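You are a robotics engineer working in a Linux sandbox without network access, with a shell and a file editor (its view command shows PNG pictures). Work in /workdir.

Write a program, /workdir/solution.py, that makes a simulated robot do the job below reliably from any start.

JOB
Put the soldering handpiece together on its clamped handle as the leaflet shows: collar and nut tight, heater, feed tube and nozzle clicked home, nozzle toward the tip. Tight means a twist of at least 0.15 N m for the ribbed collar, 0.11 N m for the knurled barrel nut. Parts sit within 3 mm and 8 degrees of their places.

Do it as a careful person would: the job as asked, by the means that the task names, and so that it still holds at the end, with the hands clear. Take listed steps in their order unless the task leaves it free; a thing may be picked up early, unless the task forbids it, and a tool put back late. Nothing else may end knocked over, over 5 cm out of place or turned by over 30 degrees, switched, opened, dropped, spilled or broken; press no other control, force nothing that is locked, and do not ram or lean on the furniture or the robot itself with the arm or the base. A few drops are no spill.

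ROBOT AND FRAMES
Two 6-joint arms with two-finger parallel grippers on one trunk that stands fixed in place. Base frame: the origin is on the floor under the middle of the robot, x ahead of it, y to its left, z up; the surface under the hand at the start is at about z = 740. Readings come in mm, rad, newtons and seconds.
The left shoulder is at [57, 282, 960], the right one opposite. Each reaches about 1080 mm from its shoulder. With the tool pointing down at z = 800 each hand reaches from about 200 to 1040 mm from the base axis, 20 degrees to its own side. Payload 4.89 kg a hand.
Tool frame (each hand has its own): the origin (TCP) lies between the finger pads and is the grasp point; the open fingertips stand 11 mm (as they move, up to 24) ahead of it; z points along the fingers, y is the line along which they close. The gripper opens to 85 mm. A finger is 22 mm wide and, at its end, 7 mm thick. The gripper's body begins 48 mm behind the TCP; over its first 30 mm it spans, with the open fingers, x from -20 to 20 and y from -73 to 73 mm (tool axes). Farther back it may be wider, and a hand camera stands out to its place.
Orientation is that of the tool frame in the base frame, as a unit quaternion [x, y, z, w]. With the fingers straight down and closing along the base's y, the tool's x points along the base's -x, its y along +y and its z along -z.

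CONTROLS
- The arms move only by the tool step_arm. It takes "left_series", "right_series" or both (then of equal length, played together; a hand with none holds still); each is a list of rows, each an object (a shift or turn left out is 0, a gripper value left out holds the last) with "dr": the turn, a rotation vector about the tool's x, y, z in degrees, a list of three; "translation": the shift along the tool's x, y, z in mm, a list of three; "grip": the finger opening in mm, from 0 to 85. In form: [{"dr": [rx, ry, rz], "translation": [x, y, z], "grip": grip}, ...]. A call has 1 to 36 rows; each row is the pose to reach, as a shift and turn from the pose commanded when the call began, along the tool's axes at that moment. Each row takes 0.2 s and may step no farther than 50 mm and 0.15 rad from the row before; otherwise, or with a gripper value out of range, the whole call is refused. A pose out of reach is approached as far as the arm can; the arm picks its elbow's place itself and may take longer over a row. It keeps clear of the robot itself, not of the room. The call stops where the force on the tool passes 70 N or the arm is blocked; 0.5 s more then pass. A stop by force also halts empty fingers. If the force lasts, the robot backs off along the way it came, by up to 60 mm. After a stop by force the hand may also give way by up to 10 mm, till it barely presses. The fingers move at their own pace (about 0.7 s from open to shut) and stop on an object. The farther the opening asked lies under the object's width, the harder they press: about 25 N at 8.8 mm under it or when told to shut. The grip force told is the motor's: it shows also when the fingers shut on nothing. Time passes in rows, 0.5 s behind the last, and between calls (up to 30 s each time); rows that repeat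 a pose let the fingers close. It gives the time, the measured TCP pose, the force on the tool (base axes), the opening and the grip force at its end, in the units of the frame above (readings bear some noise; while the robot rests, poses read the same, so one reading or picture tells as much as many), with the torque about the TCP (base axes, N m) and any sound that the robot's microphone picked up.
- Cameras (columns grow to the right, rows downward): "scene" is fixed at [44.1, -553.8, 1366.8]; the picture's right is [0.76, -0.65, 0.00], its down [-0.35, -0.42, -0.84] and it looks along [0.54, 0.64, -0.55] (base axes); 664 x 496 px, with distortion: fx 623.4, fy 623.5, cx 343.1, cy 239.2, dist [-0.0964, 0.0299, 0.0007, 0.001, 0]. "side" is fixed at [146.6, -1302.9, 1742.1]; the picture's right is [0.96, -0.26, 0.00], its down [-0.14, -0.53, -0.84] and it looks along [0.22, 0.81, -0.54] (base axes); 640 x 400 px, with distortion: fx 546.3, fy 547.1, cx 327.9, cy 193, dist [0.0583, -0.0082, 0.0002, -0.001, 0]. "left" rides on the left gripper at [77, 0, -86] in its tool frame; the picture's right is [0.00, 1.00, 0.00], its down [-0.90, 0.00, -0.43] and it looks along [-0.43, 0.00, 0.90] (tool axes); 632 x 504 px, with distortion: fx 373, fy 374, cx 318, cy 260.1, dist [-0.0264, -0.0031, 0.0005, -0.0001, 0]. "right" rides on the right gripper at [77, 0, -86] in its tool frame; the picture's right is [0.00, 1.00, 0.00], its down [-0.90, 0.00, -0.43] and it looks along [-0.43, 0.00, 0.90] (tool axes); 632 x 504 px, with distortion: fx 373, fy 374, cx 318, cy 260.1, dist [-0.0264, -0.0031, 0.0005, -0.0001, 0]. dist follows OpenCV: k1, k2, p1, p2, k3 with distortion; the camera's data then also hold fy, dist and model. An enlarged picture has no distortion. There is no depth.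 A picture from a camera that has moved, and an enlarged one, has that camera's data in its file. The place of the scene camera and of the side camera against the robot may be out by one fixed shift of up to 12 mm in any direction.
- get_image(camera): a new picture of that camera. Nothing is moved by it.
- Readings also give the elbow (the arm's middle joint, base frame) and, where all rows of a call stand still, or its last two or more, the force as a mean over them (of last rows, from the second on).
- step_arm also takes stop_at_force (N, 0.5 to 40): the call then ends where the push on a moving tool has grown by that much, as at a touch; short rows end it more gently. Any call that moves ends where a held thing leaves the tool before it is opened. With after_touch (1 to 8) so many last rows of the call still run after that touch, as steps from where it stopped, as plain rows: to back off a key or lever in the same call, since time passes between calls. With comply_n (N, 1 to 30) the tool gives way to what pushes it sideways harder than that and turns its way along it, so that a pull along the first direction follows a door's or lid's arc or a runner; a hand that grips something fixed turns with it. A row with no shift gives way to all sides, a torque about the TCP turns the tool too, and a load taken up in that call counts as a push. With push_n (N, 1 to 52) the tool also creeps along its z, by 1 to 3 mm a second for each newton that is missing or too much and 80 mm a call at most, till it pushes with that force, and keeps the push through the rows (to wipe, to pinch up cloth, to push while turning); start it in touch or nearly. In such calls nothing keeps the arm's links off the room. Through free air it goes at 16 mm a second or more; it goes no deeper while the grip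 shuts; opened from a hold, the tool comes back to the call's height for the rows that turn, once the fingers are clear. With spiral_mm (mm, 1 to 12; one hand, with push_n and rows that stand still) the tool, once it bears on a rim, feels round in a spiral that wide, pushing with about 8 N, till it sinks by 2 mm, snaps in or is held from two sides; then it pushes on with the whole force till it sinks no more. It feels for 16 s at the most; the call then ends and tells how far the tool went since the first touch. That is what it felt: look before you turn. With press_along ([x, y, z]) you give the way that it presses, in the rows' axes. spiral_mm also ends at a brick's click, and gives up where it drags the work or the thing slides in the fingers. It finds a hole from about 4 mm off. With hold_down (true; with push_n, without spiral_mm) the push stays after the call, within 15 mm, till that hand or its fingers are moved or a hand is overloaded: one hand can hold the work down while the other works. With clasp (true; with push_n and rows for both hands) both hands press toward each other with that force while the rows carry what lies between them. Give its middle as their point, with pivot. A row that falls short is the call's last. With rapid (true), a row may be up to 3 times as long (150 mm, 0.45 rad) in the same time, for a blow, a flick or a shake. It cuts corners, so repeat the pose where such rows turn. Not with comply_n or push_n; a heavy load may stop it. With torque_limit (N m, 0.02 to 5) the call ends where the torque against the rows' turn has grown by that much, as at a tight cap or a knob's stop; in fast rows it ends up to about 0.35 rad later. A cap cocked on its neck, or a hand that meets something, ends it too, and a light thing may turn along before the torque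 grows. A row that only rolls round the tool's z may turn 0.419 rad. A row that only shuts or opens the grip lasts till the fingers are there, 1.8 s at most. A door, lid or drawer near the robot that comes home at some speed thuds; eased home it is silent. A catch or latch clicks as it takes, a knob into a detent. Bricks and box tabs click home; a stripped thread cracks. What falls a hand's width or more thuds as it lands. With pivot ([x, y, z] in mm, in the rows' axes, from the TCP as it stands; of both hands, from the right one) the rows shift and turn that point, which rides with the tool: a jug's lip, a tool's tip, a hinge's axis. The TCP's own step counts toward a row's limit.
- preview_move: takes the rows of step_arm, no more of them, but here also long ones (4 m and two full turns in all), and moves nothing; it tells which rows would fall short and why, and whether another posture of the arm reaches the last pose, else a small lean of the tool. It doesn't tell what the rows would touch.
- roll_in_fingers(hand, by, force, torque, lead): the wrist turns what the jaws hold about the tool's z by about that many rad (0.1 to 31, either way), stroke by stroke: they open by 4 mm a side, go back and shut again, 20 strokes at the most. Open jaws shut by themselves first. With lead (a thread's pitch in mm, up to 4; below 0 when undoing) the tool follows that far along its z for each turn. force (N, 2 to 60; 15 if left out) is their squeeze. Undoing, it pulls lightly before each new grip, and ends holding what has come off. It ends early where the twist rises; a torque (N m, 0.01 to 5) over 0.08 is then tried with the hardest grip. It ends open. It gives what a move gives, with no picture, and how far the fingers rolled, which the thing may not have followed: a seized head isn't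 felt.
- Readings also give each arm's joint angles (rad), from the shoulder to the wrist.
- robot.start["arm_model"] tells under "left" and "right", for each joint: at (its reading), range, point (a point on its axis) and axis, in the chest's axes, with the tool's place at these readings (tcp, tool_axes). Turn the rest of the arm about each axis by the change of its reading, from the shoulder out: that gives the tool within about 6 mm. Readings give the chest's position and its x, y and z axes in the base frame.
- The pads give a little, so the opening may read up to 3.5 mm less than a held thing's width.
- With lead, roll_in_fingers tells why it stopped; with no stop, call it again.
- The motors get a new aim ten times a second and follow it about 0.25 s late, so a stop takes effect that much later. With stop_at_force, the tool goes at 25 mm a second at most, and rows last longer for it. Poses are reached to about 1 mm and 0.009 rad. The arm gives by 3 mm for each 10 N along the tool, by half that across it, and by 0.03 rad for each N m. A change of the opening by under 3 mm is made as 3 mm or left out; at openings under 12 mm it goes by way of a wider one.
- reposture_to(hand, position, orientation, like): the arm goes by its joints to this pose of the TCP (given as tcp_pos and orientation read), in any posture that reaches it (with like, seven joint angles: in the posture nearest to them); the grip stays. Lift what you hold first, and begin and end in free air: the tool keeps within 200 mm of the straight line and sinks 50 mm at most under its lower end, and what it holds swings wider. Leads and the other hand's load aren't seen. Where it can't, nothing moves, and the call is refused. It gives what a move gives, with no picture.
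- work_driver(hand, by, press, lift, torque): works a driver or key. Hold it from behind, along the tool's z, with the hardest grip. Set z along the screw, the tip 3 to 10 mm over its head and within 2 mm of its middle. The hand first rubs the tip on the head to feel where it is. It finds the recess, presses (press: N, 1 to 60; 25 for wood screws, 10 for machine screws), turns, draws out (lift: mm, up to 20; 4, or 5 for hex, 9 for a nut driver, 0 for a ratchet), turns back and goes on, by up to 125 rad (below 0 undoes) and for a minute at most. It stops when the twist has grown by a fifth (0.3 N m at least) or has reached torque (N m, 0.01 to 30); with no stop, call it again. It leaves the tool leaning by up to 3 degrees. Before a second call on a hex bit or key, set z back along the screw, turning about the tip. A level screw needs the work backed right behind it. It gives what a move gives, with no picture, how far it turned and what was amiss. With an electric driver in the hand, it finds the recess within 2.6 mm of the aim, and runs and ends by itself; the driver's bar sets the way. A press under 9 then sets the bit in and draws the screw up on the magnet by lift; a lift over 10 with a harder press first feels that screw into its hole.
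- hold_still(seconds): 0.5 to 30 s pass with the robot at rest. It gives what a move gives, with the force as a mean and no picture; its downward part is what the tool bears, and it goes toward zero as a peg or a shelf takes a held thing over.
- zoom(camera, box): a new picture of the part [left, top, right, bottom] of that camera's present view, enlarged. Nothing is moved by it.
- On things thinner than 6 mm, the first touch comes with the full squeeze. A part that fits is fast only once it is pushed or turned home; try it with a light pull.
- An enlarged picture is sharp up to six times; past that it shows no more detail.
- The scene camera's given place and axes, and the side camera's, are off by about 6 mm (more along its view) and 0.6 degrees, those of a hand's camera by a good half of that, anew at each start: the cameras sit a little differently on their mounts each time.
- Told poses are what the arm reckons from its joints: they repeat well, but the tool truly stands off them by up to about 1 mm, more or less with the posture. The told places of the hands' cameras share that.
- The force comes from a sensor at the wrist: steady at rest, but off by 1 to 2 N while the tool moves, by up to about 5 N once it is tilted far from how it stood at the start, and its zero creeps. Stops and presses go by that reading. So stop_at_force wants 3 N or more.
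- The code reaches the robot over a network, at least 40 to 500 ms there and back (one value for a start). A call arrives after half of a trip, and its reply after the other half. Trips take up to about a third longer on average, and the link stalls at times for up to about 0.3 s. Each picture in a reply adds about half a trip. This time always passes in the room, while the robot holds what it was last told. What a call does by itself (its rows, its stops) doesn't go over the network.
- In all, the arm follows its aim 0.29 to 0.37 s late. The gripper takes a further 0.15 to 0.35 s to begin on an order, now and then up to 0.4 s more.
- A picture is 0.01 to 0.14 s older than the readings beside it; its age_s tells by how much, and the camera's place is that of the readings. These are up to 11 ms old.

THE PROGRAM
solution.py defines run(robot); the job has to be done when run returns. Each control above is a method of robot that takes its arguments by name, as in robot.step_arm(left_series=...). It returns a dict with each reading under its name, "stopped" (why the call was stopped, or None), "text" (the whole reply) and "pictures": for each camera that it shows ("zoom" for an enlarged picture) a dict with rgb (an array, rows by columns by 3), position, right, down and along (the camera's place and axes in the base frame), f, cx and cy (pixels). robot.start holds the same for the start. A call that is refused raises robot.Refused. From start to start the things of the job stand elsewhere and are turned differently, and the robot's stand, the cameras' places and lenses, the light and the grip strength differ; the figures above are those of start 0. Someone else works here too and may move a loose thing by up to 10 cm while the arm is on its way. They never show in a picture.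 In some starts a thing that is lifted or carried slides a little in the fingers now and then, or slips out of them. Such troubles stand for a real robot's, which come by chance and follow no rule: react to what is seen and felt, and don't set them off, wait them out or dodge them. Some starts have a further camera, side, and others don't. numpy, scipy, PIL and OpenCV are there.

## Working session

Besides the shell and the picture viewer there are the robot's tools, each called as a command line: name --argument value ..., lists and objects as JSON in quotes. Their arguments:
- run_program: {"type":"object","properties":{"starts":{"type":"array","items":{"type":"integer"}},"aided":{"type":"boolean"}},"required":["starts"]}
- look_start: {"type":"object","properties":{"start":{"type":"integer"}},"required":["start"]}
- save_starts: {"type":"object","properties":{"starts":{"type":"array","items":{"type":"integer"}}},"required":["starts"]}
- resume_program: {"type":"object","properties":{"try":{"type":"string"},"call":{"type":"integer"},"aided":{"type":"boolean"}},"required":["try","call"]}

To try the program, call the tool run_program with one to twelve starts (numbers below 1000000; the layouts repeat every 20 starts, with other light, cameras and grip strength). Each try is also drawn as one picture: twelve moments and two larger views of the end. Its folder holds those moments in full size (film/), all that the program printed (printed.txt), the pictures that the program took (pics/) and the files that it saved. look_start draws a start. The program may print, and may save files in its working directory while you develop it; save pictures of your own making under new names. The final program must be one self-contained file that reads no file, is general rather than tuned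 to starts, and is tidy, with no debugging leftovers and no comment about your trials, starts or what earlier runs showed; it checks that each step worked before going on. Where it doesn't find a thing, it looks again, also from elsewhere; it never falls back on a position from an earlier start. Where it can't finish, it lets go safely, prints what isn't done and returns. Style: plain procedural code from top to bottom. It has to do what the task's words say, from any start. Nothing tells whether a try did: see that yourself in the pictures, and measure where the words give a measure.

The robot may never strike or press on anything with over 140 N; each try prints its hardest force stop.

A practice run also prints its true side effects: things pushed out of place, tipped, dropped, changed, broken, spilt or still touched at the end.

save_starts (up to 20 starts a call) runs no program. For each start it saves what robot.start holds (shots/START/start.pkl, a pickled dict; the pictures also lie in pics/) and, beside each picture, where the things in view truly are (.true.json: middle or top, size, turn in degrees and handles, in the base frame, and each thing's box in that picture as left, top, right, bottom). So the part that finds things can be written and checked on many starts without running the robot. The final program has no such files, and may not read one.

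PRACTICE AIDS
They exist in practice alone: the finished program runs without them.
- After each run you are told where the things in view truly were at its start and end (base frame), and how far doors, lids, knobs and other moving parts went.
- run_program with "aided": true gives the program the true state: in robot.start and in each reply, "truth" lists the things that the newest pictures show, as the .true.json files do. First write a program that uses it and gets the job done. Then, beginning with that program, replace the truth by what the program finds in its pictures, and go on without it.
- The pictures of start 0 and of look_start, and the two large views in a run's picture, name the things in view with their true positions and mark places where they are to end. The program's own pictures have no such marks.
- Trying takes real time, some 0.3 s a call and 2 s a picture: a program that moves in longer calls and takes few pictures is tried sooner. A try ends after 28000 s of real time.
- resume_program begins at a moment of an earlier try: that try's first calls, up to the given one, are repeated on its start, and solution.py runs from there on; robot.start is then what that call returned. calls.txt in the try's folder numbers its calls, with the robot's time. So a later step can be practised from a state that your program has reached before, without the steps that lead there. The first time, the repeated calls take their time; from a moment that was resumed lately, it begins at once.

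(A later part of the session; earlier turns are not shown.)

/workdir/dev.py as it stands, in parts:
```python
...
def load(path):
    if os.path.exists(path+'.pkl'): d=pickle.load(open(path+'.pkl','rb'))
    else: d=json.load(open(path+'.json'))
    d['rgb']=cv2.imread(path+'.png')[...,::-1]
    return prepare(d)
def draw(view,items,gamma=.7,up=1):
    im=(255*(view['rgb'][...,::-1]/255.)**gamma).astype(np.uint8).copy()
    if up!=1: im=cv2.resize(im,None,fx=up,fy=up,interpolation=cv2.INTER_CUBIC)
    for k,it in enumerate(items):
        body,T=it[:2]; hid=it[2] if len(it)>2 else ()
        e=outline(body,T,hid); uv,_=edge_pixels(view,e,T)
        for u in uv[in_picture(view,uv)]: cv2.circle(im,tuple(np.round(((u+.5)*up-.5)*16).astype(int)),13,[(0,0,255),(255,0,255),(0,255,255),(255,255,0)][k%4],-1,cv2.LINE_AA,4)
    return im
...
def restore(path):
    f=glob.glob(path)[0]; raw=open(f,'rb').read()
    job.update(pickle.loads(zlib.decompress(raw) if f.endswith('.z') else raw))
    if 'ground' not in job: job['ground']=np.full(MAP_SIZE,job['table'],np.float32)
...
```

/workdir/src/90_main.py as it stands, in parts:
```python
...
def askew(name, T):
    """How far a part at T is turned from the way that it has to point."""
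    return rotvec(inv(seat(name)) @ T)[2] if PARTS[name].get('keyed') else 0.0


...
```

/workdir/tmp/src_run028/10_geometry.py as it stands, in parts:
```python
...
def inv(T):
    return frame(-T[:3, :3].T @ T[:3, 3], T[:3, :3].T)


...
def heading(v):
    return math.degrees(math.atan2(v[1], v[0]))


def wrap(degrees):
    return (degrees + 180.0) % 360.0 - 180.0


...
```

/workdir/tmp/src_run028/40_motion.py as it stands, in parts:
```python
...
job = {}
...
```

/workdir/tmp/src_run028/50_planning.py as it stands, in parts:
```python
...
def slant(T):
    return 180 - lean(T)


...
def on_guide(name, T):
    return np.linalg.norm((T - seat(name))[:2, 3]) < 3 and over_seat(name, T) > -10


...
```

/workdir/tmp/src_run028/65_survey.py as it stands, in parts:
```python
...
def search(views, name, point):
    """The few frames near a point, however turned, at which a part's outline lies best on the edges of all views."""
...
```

```bash
cd /workdir && cat > tmp/q6.py <<'E'
exec(open('/workdir/dev.py').read())
import sys,time,re,builtins
ims=[]
show=lambda tag,v,items:ims.append(draw(v,items))
print=lambda *a,**k:None
truth={101:-90,102:-88,103:-92,104:-93,105:-90,106:-92,107:-92,108:-89,109:-89,110:-91,111:-92,112:-92}
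for s in map(int,sys.argv[1:]):
    d=f'/workdir/runs/028_start{s}'; out=[]
    for f in sorted(glob.glob(d+'/s*_carried_nozzle.pkl.z')):
        restore(f); T=job['things'].get('nozzle'); n=int(os.path.basename(f)[1:].split('_')[0])
        m=pickle.load(open(f'{d}/v{n:03d}.pkl','rb'))
        if T is not None: out.append('%d: %.1f (az %.0f)'%(n,askew('nozzle',T),heading(m['eye'][:3,2])))
    builtins.print(s,'H yaw %.1f'%heading(job['things']['handle'][:3,0]),'true',truth[s]+90,out,flush=True)
E
./py tmp/q6.py 101 102 103 104 105 106 107 108 109 110 111 112; grep "align nozzle\|pressed nozzle" runs/028_start104/log.txt | grep -B1 pressed | cut -c1-100;  grep "align nozzle\|pressed nozzle" runs/028_start104/log.txt | grep -A1 pressed | grep align
```

```text
101 H yaw 0.0 true 0 ['442: -9.6 (az -47)', '481: -0.4 (az -57)']
102 H yaw 0.3 true 2 ['418: 0.3 (az -40)']
103 H yaw 0.1 true -2 ['465: -2.3 (az -62)']
104 H yaw -0.2 true -3 ['442: -5.1 (az -40)', '479: -4.6 (az -50)', '509: -4.9 (az -50)', '537: 12.7 (az -50)', '564: -7.8 (az -50)', '591: -4.4 (az -50)']
105 H yaw 0.1 true 0 ['415: -0.9 (az -37)']
106 H yaw 0.3 true -2 ['381: -3.3 (az -40)']
107 H yaw -0.0 true -2 ['450: -2.7 (az -41)']
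108 H yaw 0.3 true 1 ['463: 1.1 (az 43)']
109 H yaw -0.1 true 1 ['540: 0.2 (az -40)']
110 H yaw -0.1 true -1 ['447: -1.4 (az -39)']
111 H yaw -0.3 true -2 ['420: 12.3 (az -71)', '448: -0.0 (az 48)']
112 H yaw 0.1 true -2 ['411: -4.8 (az -40)', '444: 0.7 (az 50)']
align nozzle off [-0.45 -0.15 -0.13] tilts [0.43 0.16 0.3 ]
pressed nozzle -3.4 {'nozzle', 'tube', 'heater'}
--
align nozzle off [ 0.03 -0.39  0.24] tilts [ 0.16  0.29 -0.49]
pressed nozzle -4.1 {'nozzle', 'tube', 'heater'}
--
align nozzle off [ 0.07 -0.22  0.21] tilts [-0.28 -0.01 -0.14]
pressed nozzle -3.7 {'nozzle', 'tube', 'heater'}
--
align nozzle off [-0.15  0.24 -0.29] tilts [-0.42 -0.07 -0.05]
pressed nozzle -3.0 {'nozzle', 'tube', 'heater'}
--
align nozzle off [ 0.13 -0.02  0.03] tilts [-0.42  0.08 -0.3 ]
pressed nozzle -2.9 {'nozzle', 'tube', 'heater'}
--
align nozzle off [-0.25  0.15  0.27] tilts [-0.26 -0.14 -0.07]
pressed nozzle -0.1 {'nozzle', 'tube', 'heater'}
align nozzle off [-0.38  1.68 12.79] tilts [-0.13 -0.06  4.28]
align nozzle off [-0.63  1.69 12.14] tilts [-0.35  0.16  4.38]
align nozzle off [-0.77  1.81 13.03] tilts [-0.19 -0.14  4.49]
align nozzle off [-1.13  1.39 13.1 ] tilts [-0.16 -0.07 -9.82]
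align nozzle off [-1.07  1.57 12.31] tilts [0.08 1.97 4.76]
```

```bash
cd /workdir && ./py - <<'E'
import cv2,numpy as np
ims=[cv2.imread(f'runs/028_start{s}/d{n}_exam.jpg')[::-1,::-1] for s,n in ((101,442),(104,537),(111,420),(104,442),(112,411),(112,444))]
ims=[cv2.resize(i[10:250,216:416],None,fx=2,fy=2,interpolation=cv2.INTER_CUBIC) for i in ims]
cv2.imwrite('tmp/m.png',np.vstack([np.hstack(ims[:3]),np.hstack(ims[3:])]))
E
```

```text
(no output)
```

View /workdir/tmp/m.png

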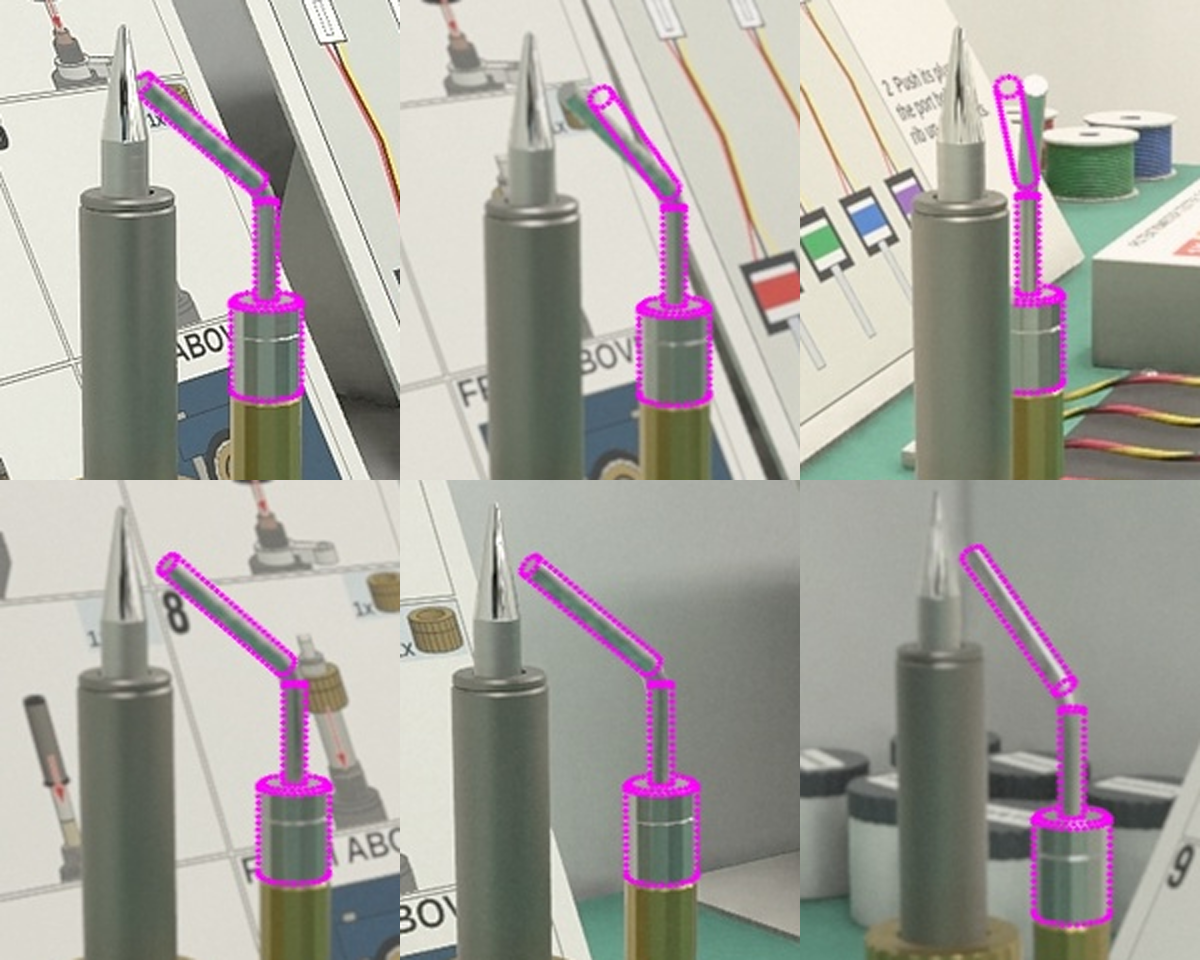

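```bash
cd /workdir && cat > tmp/q7.py <<'E'
exec(open('/workdir/dev.py').read())
import sys,time,re,builtins
for d in sorted(glob.glob('/workdir/runs/028_start*')+glob.glob('/workdir/runs/021_start*')+glob.glob('/workdir/runs/023_start*')):
    gs=sorted((int(os.path.basename(g)[1:-4]),g) for g in glob.glob(d+'/g*.pkl'))
    log=open(d+'/log.txt').read().split('\n')
    for f in sorted(glob.glob(d+'/s*_carried_nozzle.pkl.z')):
        restore(f); T=job['things'].get('nozzle'); n=int(os.path.basename(f)[1:].split('_')[0])
        if T is None or not on_guide('nozzle',T) or abs(job['spin'])>1: continue
        k,g=[x for x in gs if x[0]<n][-1]
        onto,mouth,first,(name,hand,held),things,w=pickle.load(open(g,'rb'))
        G=inv(held)
        i=next(j for j,l in enumerate(log) if l.startswith(f'== snap carried_nozzle call {n} '))
        pr=[l for l in log[:i] if l.startswith('pressed')][-1].split()[2]
        al=[l for l in log[:i] if l.startswith('align')][-1]
        j=max(j for j,l in enumerate(log[:i]) if l.startswith('align'))
        Fs=[re.search(r'F (\[[^]]*\])',l).group(1)+('s' if 'snap' in l else '') for l in log[j:i] if 'stop_at_force' in l and l.startswith('   #')]
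        print(d[-12:],hand[0],'phi %4.0f'%wrap(heading(G[:3,1])-90),'slant %2.0f'%slant(G),'spin %5.1f'%askew('nozzle',T),'pressed',pr,al[17:40],' '.join(Fs[-2:]))
E
./py tmp/q7.py
```

```text
/021_start76 l phi  164 slant  0 spin   0.1 pressed -0.4 [-0.08 -0.34 -0.02] til [-0.6, 0.0, -0.6] [-3.5, 2.1, 20.6]s
/021_start77 r phi -165 slant  1 spin   0.1 pressed -1.1 [ 0.17 -0.07  0.86] til [-0.9, -0.1, 0.0] [-4.0, -1.5, 16.3]s
/021_start78 r phi -151 slant 10 spin  -1.7 pressed -0.2 [-0.05 -0.1   0.35] til [1.2, -0.1, 0.8] [-0.2, -3.1, 17.8]s
/021_start80 r phi -166 slant  0 spin  -3.7 pressed -0.5 [-0.31  0.15 -0.32] til [-1.2, -0.5, 1.2] [-1.4, -2.6, 16.5]s
/021_start81 r phi -166 slant  0 spin  -0.7 pressed -0.2 [-0.16 -0.24  0.04] til [-1.1, -0.8, -0.2] [-4.3, -2.9, 18.2]s
/021_start82 r phi -165 slant  0 spin  -0.3 pressed -1.8 [-0.08 -0.26  0.25] til [0.5, -1.3, 0.3] [0.0, -4.3, 16.4]s
/021_start83 l phi -165 slant  0 spin  -0.8 pressed -0.1 [ 0.29 -0.14 -0.24] til [-0.7, -0.5, -1.5] [-3.6, 1.2, 19.4]s
/021_start84 r phi -167 slant  0 spin  -2.3 pressed 0.5 [0.14 0.01 0.26] tilts  [-0.3, 0.3, 1.8] [-0.9, -1.6, 21.8]s
/021_start86 r phi -165 slant  0 spin  -1.1 pressed 0.9 [ 0.12  0.22 -0.08] til [0.3, 0.9, -0.8] [-2.3, -1.7, 20.7]s
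/021_start87 r phi -165 slant  0 spin   0.3 pressed -1.9 [ 0.25 -0.43 -0.1 ] til [-0.1, -0.4, 0.1] [-2.4, -1.4, 15.9]s
/023_start89 r phi -178 slant  0 spin -13.2 pressed -0.3 [ 0.07 -0.46  0.14] til [1.4, -0.8, -0.2] [-2.0, -4.6, 18.0]s
/023_start89 l phi -173 slant  1 spin  -5.0 pressed -0.7 [-0.21  0.26 -0.27] til [0.3, 0.8, -0.2] [-2.8, 2.4, 17.6]s
/023_start90 l phi  135 slant 10 spin   1.4 pressed -0.3 [-0.26 -0.29  0.06] til [0.1, 0.1, 0.3] [-1.2, 0.6, 17.0]s
/023_start96 l phi -164 slant  1 spin   1.3 pressed -1.1 [-0.24  0.33 -0.08] til [0.5, 0.0, 1.0] [-1.2, -0.2, 18.4]s
/023_start98 l phi -151 slant 10 spin  -1.9 pressed -2.0 [-0.34  0.12  0.55] til [0.8, -0.5, 0.4] [-0.7, -1.0, 14.3]s
028_start101 r phi -174 slant  0 spin  -9.6 pressed -0.3 [0.01 0.41 0.37] tilts  [-0.8, -0.1, -1.2] [-4.4, -2.7, 16.7]s
028_start101 r phi  -16 slant 10 spin  -0.4 pressed -0.1 [ 0.56 -0.03 -0.38] til [-0.7, -0.1, -2.4] [-3.5, -1.0, 17.3]s
028_start102 r phi -164 slant  0 spin   0.3 pressed -3.7 [-0.07  0.23  0.15] til [-0.2, -0.3, -0.2] [-2.2, -2.1, 11.5]s
028_start103 r phi -133 slant 64 spin  -2.3 pressed -1.5 [ 0.41  0.14 -0.05] til [-0.5, 0.3, -1.0] [-1.9, -0.7, 20.4]s
028_start104 r phi -169 slant  0 spin  -5.1 pressed -3.4 [-0.45 -0.15 -0.13] til [-0.3, -0.5, 0.2] [-1.9, -1.2, 12.2]s
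028_start104 r phi  -19 slant  1 spin  -4.6 pressed -4.1 [ 0.03 -0.39  0.24] til [-1.1, 0.3, 1.1] [-2.1, -0.7, 12.0]s
028_start104 r phi  -19 slant  1 spin  -4.9 pressed -3.7 [ 0.07 -0.22  0.21] til [-0.5, -0.4, -0.1] [-2.4, -0.7, 11.8]s
028_start104 r phi  -19 slant  0 spin  12.7 pressed -3.0 [-0.15  0.24 -0.29] til [-0.8, -0.4, 0.1] [-1.9, -0.3, 11.9]s
028_start104 r phi   -5 slant  0 spin  -7.8 pressed -2.9 [ 0.13 -0.02  0.03] til [-0.5, -0.3, -0.2] [-2.2, -1.2, 11.6]s
028_start104 r phi  -19 slant  2 spin  -4.4 pressed -0.1 [-0.25  0.15  0.27] til [-1.0, -0.5, 0.2] [-2.9, -1.8, 19.8]s
028_start105 r phi -166 slant  1 spin  -0.9 pressed -3.8 [-0.2   0.42  0.39] til [-0.5, 1.0, 1.4] [-1.0, 0.5, 12.9]s
028_start106 r phi -166 slant  0 spin  -3.3 pressed -0.2 [ 0.25  0.04 -0.03] til [0.2, 0.1, 0.3] [-1.4, -2.9, 20.1]s
028_start107 r phi -166 slant  1 spin  -2.7 pressed -3.0 [ 0.26 -0.12 -0.14] til [0.6, 0.3, 0.5] [-2.7, -0.6, 12.0]s
028_start108 l phi  165 slant  0 spin   1.1 pressed 0.1 [-0.29  0.04 -0.01] til [0.7, 0.3, 0.6] [-3.6, 2.1, 20.7]s
028_start109 r phi -165 slant  1 spin   0.2 pressed -1.9 [0.11 0.34 0.58] tilts  [-0.4, 0.1, 0.6] [-2.7, -1.0, 16.9]s
028_start110 r phi -164 slant  1 spin  -1.4 pressed -1.0 [-0.02  0.06  0.7 ] til [-0.3, 0.3, 1.4] [-0.6, 0.4, 15.7]s
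028_start111 r phi -141 slant  1 spin  12.3 pressed -1.8 [ 0.33 -0.3  -0.06] til [0.0, -0.6, 0.3] [-1.3, -1.6, 13.3]s
028_start111 l phi -175 slant  0 spin  -0.0 pressed -2.8 [ 0.01  0.1  -0.21] til [1.3, 0.4, 0.1] [-1.0, 1.4, 12.8]s
028_start112 r phi -167 slant  2 spin  -4.8 pressed -0.2 [-0.26 -0.27  0.05] til [-0.6, 0.9, 1.2] [-2.3, -0.8, 18.7]s
028_start112 l phi -169 slant  1 spin   0.7 pressed -0.4 [ 0.46 -0.16 -0.23] til [0.5, 0.3, -0.1] [-2.8, 2.9, 19.1]s
```

```bash
cd /workdir && for s in 101 111 104; do echo $s; awk '/^way nozzle/{c++} c==1' runs/028_start$s/log.txt | grep "^gauge\|^confirm\|^watch" | head -4 | cut -c1-150;  awk '/^way nozzle/{c++} c==1' runs/028_start$s/log.txt | grep "^   #" | sed -n '3,4p' | cut -c1-50; ls runs/028_start$s | grep "^d[34].._gauge" | tail -22 | tr '\n' ' '; echo; done
```

```text
101
confirm nozzle 0.63 [-0.39  0.21 -0.56]
watch left ahead -37 theirs -76 azimuth -47 [2.19 2.47 2.54 2.88 4.06] 22
gauge nozzle wide [0.69 0.8  0.72 0.62] slid [-0.15  1.06  0.49] [-0.01 -0.18 -8.62] [0.71 2.   0.26] [-1.85 -0.98  0.97]
gauge nozzle  [0.65 0.62 0.6  0.67] slid [ 0.   -0.   -0.01] [ 0.01  0.06 -0.28] [0.75 1.69 0.42] [-1.76 -0.77  0.85]
   #425 t=1135 step_arm {'right_series': 10, 'stop
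   #433 t=1149 step_arm {'right_series': 17, 'stop
d397_gauge.jpg d398_gauge.jpg d400_gauge.jpg d401_gauge.jpg d403_gauge.jpg d404_gauge.jpg d428_gauge.jpg d429_gauge.jpg d431_gauge.jpg d432_gauge.jpg d455_gauge.jpg d456_gauge.jpg d458_gauge.jpg d459_gauge.jpg d461_gauge.jpg d462_gauge.jpg d464_gauge.jpg d465_gauge.jpg d467_gauge.jpg d468_gauge.jpg d470_gauge.jpg d471_gauge.jpg 
111
confirm nozzle 0.64 [-0.25 -0.4  -0.14]
watch left ahead -32 theirs -75 azimuth -41 [2.35 2.41 2.59 3.81 4.24] 19
gauge nozzle wide [0.59 0.84 0.49 0.74] slid [ 3.14 -1.    0.04] [  0.17  -0.03 -15.58] [0.83 0.96 0.04] [-1.27 -0.83  1.23]
gauge nozzle  [0.54 0.62 0.2  0.7 ] slid [-0.01  0.   -0.02] [ 0.08 -0.01 -0.  ] [ 0.84  1.01 -0.12] [-1.4  -0.94  1.43]
   #377 t=904 step_arm {'right_series': 10, 'stop_
   #394 t=930 step_arm {'right_series': 17, 'stop_
d383_gauge.jpg d384_gauge.jpg d386_gauge.jpg d387_gauge.jpg d389_gauge.jpg d390_gauge.jpg d392_gauge.jpg d393_gauge.jpg d396_gauge.jpg d397_gauge.jpg d399_gauge.jpg d400_gauge.jpg d402_gauge.jpg d403_gauge.jpg d405_gauge.jpg d406_gauge.jpg d408_gauge.jpg d409_gauge.jpg d434_gauge.jpg d435_gauge.jpg d437_gauge.jpg d438_gauge.jpg 
104
confirm nozzle 0.69 [-0.15  0.29  0.44]
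watch left ahead -40 theirs -76 azimuth -40 [2.06 2.15 2.54 3.35 4.23] 20
gauge nozzle wide [0.65 0.82 0.7  0.74] slid [ 0.35  0.94 -0.08] [ 0.13 -0.14 -4.36] [-0.14 -0.2   0.19] [-2.08 -1.55  0.26]
gauge nozzle  [0.59 0.88 0.65 0.73] slid [-0.04 -0.01 -0.03] [ 0.1   0.11 -0.36] [-0.3  -0.14  0.32] [-2.14 -1.47  0.28]
   #422 t=1285 step_arm {'right_series': 10, 'stop
   #433 t=1300 step_arm {'right_series': 17, 'stop
d425_gauge.jpg d426_gauge.jpg d428_gauge.jpg d429_gauge.jpg d431_gauge.jpg d432_gauge.jpg d455_gauge.jpg d456_gauge.jpg d458_gauge.jpg d459_gauge.jpg d461_gauge.jpg d462_gauge.jpg d465_gauge.jpg d466_gauge.jpg d468_gauge.jpg d469_gauge.jpg d492_gauge.jpg d493_gauge.jpg d495_gauge.jpg d496_gauge.jpg d498_gauge.jpg d499_gauge.jpg 
```

```bash
cd /workdir && ./py - <<'E'
import cv2,numpy as np
ims=[cv2.imread(f'runs/028_start{s}/d{n}_gauge.jpg')[::-1,::-1] for s,n in ((101,428),(111,396),(104,425),(101,429),(111,397),(104,426))]
ims=[cv2.resize(i[0:420,116:516],None,fx=1.1,fy=1.1,interpolation=cv2.INTER_CUBIC) for i in ims]
cv2.imwrite('tmp/m.png',np.vstack([np.hstack(ims[:3]),np.hstack(ims[3:])]))
E
```

```text
(no output)
```

View /workdir/tmp/m.png

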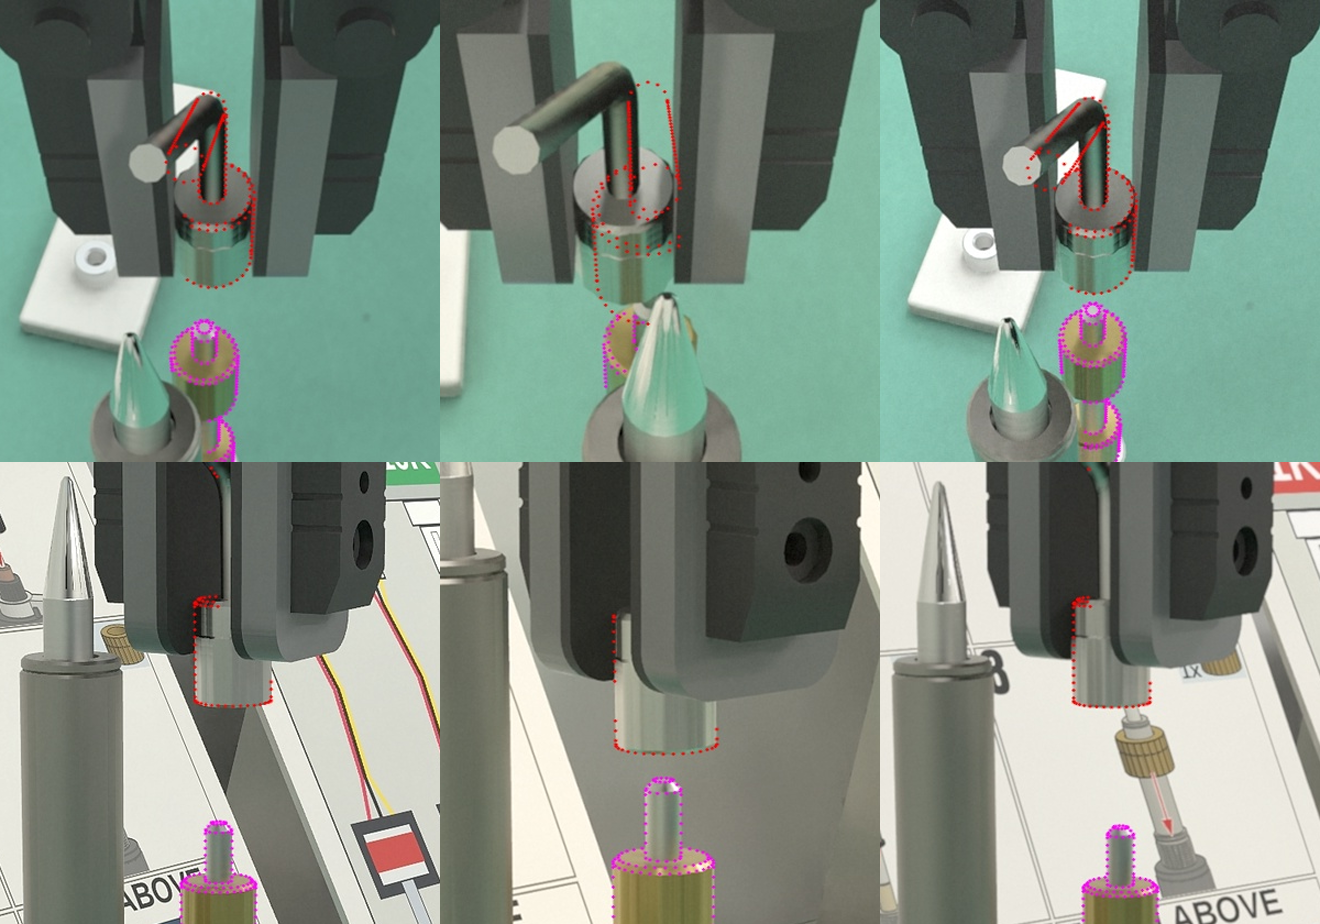

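```bash
cd /workdir; wc -l src/*.py solution.py; cat src/00_head.py src/20_parts.py
```

```text
    10 src/00_head.py
    33 src/05_debug.py
   157 src/10_geometry.py
   117 src/20_parts.py
   220 src/30_vision.py
   209 src/40_motion.py
   273 src/50_planning.py
   150 src/60_finding.py
   239 src/65_survey.py
   318 src/70_handling.py
   175 src/90_main.py
  1901 solution.py
  3802 total
"""Assembles the soldering handpiece on its clamped handle."""
import functools
import itertools
import math

import cv2
import numpy as np
from scipy import fft
from scipy.optimize import least_squares
from scipy.spatial.transform import Rotation


# ---------------------------------------------------------------- the kit
# Parts have their origin at the middle of their lower end, z up as they sit on the handle.
# The handle's origin is on the table, with the lugs toward -y.

SHOULDER, NECK_TOP, EYE, PLATE = 112.0, 130.0, 28.0, 8.0
# A part that clicks begins to resist less than this far over its seat.
SNAP_REACH = 5.7

HANDLE = ([lathe([(0, 91), (10, 91), (17, 106), (17, SHOULDER), (7.6, SHOULDER), (7.6, NECK_TOP), (6, NECK_TOP),
                  (5.2, 129), (5.2, 116), (0, 116)]),
           lathe([(0, PLATE), (12, PLATE), (12, 91), (0, 91)], drawn=False)]
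          + [block((5 * s, 8 * s), (-14.8, -11.8), (SHOULDER, 117)) for s in (-1, 1)])
CLAMP = ([block((-39, 39), (-54, 54), (0, PLATE))]
         + [block((11 * s, 25.5 * s), (-25.5, 25.5), (PLATE, 47), drawn=False) for s in (-1, 1)]
         + [block((-31, 28), (-22, 22), (20, 36), drawn=False)]
         + [lathe([(0, PLATE), (3, PLATE), (3, 9.5), (0, 10)], shift(x, y)) for x in (-30, 30) for y in (-45, 45)])

BODIES = {
    'heater': [lathe([(0, 0), (4.5, 0), (5, 0.5), (5, 19.5), (4.5, 20), (2.5, 20), (2.5, 77.5), (2, 78), (0, 78)])],
    'bracket': [lathe([(8.3, 0.6), (8.9, 0), (11.1, 0), (11.5, 0.4), (11.5, 7.4), (11.1, 7.8), (8.3, 7.8)]),
                lathe([(2.7, 0), (6.5, 0), (6.5, 7.4), (6.1, 7.8), (3.5, 7.8), (2.7, 7)], shift(EYE)),
                block((10.4, 23), (-4.6, 4.6), (0, 7.8))],
    'collar': [lathe([(8.3, 1), (9.3, 0), (12.25, 0), (12.25, 17.3), (12, 17.3), (12, 19.7), (11.4, 20.3), (7.9, 20.3),
                      (7.9, 31.5), (7.2, 32.2), (3.1, 32.2), (3.1, 22), (8.3, 12)])],
    'spacer': [lathe([(2.8, 0.7), (3.5, 0), (4.07, 0), (4.5, 0.5), (4.5, 14.5), (4.07, 15), (2.8, 15)])],
    'tip': [lathe([(2.7, 0), (4.5, 0), (4.5, 31.4), (3.1, 32), (3.1, 41.6), (0.6, 56.5), (0, 56.5), (0, 31), (2.7, 31)])],
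    'barrel': [lathe([(4.8, 0), (7.6, 0), (7.6, 1.25), (6.35, 1.25), (6.35, 49), (5.76, 49.5), (3.5, 49.5),
                      (3.5, 46.5), (4.8, 46.5)])],
    'nut': [lathe([(8.3, 0), (11.4, 0), (11.4, 14.4), (11.06, 14.8), (6.7, 14.8), (6.7, 9.6), (8.3, 9.6)])],
    'tube': [lathe([(0, 0), (2.4, 0), (2.4, 8), (5.1, 8), (5.1, 21.3), (4.6, 21.8), (2.4, 21.8), (2.4, 41.7), (5.1, 41.7),
                    (5.1, 55.1), (4.6, 55.6), (1.8, 55.6), (1.8, 62.6), (1, 63.6), (0, 63.6)])],
    'nozzle': [lathe([(2, 0), (5.1, 0), (5.1, 13.1), (4.6, 13.6), (1.58, 13.6), (1.58, 28), (0, 28), (0, 8), (2, 8)]),
               lathe([(0, 2), (1.58, 2), (1.58, 27), (0, 27)], shift(z=29.5) @ turn('y', 50.8))],
}


def rod(low, high, width, at=None, flat=False):
    """A hold: a stretch along z that the pads close on, from any side or, where it is flat, along y."""
    return {'stretch': (low, high), 'width': width, 'at': np.eye(4) if at is None else at, 'flat': flat}


def endwise(length):
    return rod(-2, 2.25, length, shift(z=length / 2) @ turn('y', 90) @ turn('z', 90), flat=True)


# seat: the part's place on the handle; holds: where the fingers may take it, the first for fitting it;
# mouths: what it passes on its way down, where, and how closely in line; thread: how far over its seat it
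# comes to rest before it is screwed down; rests and leans: how it may stand or lie when loose, as (tilt, spin).
OVER_HEATER = ('heater', (0, 0, 78), 0.4)
STANDS, LIES, ON_ITS_HEAD = (0, 0), (90, 0), (180, 0)
PARTS = {
    'heater': dict(seat=shift(z=116), holds=[rod(22, 46, 5), rod(1, 19, 10), rod(50, 76, 5), endwise(78)],
                   mouths=[('handle', (0, 0, NECK_TOP), 0.4)], clicks=True, rests=[STANDS, (91.5, 0)]),
    'bracket': dict(seat=shift(z=SHOULDER) @ turn('z', -90), keyed=True,
                    holds=[rod(0, 7.6, 23), rod(0, 7.6, 13, shift(EYE)), rod(0, 7.6, 46, shift(11.5) @ turn('z', 90), flat=True),
                           rod(-11, 11, 7.8, shift(11.5, 0, 3.9) @ turn('y', 90) @ turn('z', 90), flat=True)],
                    mouths=[('heater', (0, 0, 78), 1.5), ('handle', (0, 0, NECK_TOP), 0.4)],
                    rests=[STANDS, ON_ITS_HEAD, (90, 80), (90, -80)]),
    'collar': dict(seat=shift(z=120), holds=[rod(0.5, 17.5, 24.8), rod(22, 31, 15.6), endwise(32.2)],
                   mouths=[OVER_HEATER], twist=0.15, thread=4.7, brass=False, rests=[(110, 0), STANDS, LIES, ON_ITS_HEAD]),
    'spacer': dict(seat=shift(z=151.5), holds=[rod(6, 14.5, 9), rod(0.5, 9, 9), endwise(15)], mouths=[OVER_HEATER],
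                   brass=True, rests=[STANDS, LIES, ON_ITS_HEAD]),
    'tip': dict(seat=shift(z=166.6), holds=[rod(16, 31, 9), rod(1, 16, 9), endwise(56.5)], mouths=[OVER_HEATER],
                rests=[STANDS, LIES]),
    'barrel': dict(seat=shift(z=151.5), holds=[rod(22, 44, 12.7), rod(3, 22, 12.7), rod(38, 49, 12.7), endwise(49.5)],
                   mouths=[('tip', (0, 0, 56.5), 0.4)], rests=[STANDS, (91.5, 0), ON_ITS_HEAD]),
    'nut': dict(seat=shift(z=144), holds=[rod(3, 14.4, 23), rod(0.4, 9, 23), endwise(14.8)], twist=0.11, thread=4.0,
                mouths=[('tip', (0, 0, 56.5), 1.5), ('barrel', (0, 0, 49.5), 0.4)], brass=True,
                rests=[STANDS, LIES, ON_ITS_HEAD]),
    'tube': dict(seat=shift(0, -EYE, SHOULDER), holds=[rod(42, 55, 10.2), rod(8.3, 21, 10.2), endwise(63.6)],
                 mouths=[('bracket', (EYE, 0, 7.8), 0.4)], clicks=True, rests=[STANDS, LIES]),
    'nozzle': dict(seat=shift(0, -EYE, 168) @ turn('z', 90), holds=[rod(6, 13, 10.2), rod(0.5, 8, 10.2)],
                   mouths=[('tube', (0, 0, 63.6), 0.4)], clicks=True, keyed=True,
                   rests=[STANDS, (90, 80), (90, -80)], leans=[(120, 120), (120, -120), (130, 180), (70, 0)]),
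}
BODIES['handle'] = HANDLE


# ---------------------------------------------------------------- the gripper

DOWN = turn('y', 180)
PALM = -48.0
# The gripper goes the last stretch to a grasp, and the first from it, along its fingers.
STANDOFF = 25.0


def fingertip(opening):
    """How far the fingertips stand ahead of the TCP."""
    return math.sqrt(57.1 ** 2 - (opening / 2 - 4.9) ** 2) - 33.2


@functools.cache
def gripper(opening):
    y, tip = opening / 2, fingertip(opening)
    body = []
    for s in (-1, 1):
        body += [block((-11, 11), (s * y, s * (y + 7.5)), (tip - 37.5, tip)),
                 block((-8, 8), (s * (y + 7), s * (y + 15)), (tip - 40, tip - 3)),
                 block((-20, 20), (s * (y + 1), s * (y + 32)), (-62, tip - 38))]
    return body + [block((-21, 21), (-max(66, y + 32), max(66, y + 32)), (-95, PALM)),
                   block((-40, 40), (-42, 42), (-150, -78)),
                   block((40, 100), (-20, 20), (-130, -72)),
                   block((-60, -40), (-28, 28), (-118, -82))]


def shroud(opening):
    """The fingers and the palm, a little enlarged so that they also hide the edges right beside their own."""
    return [dict(solid, span=solid['span'] + [[-0.8], [0.8]]) for solid in gripper(round(opening))[:7]]


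@functools.cache
def gripper_skin(opening):
    body = gripper(opening)
    points = np.vstack([surface(body[0:2] + body[3:5], 2.5), surface(body[2:3] + body[5:], 5)])
    return np.vstack([points, points[::3] - (0, 0, STANDOFF)])
```

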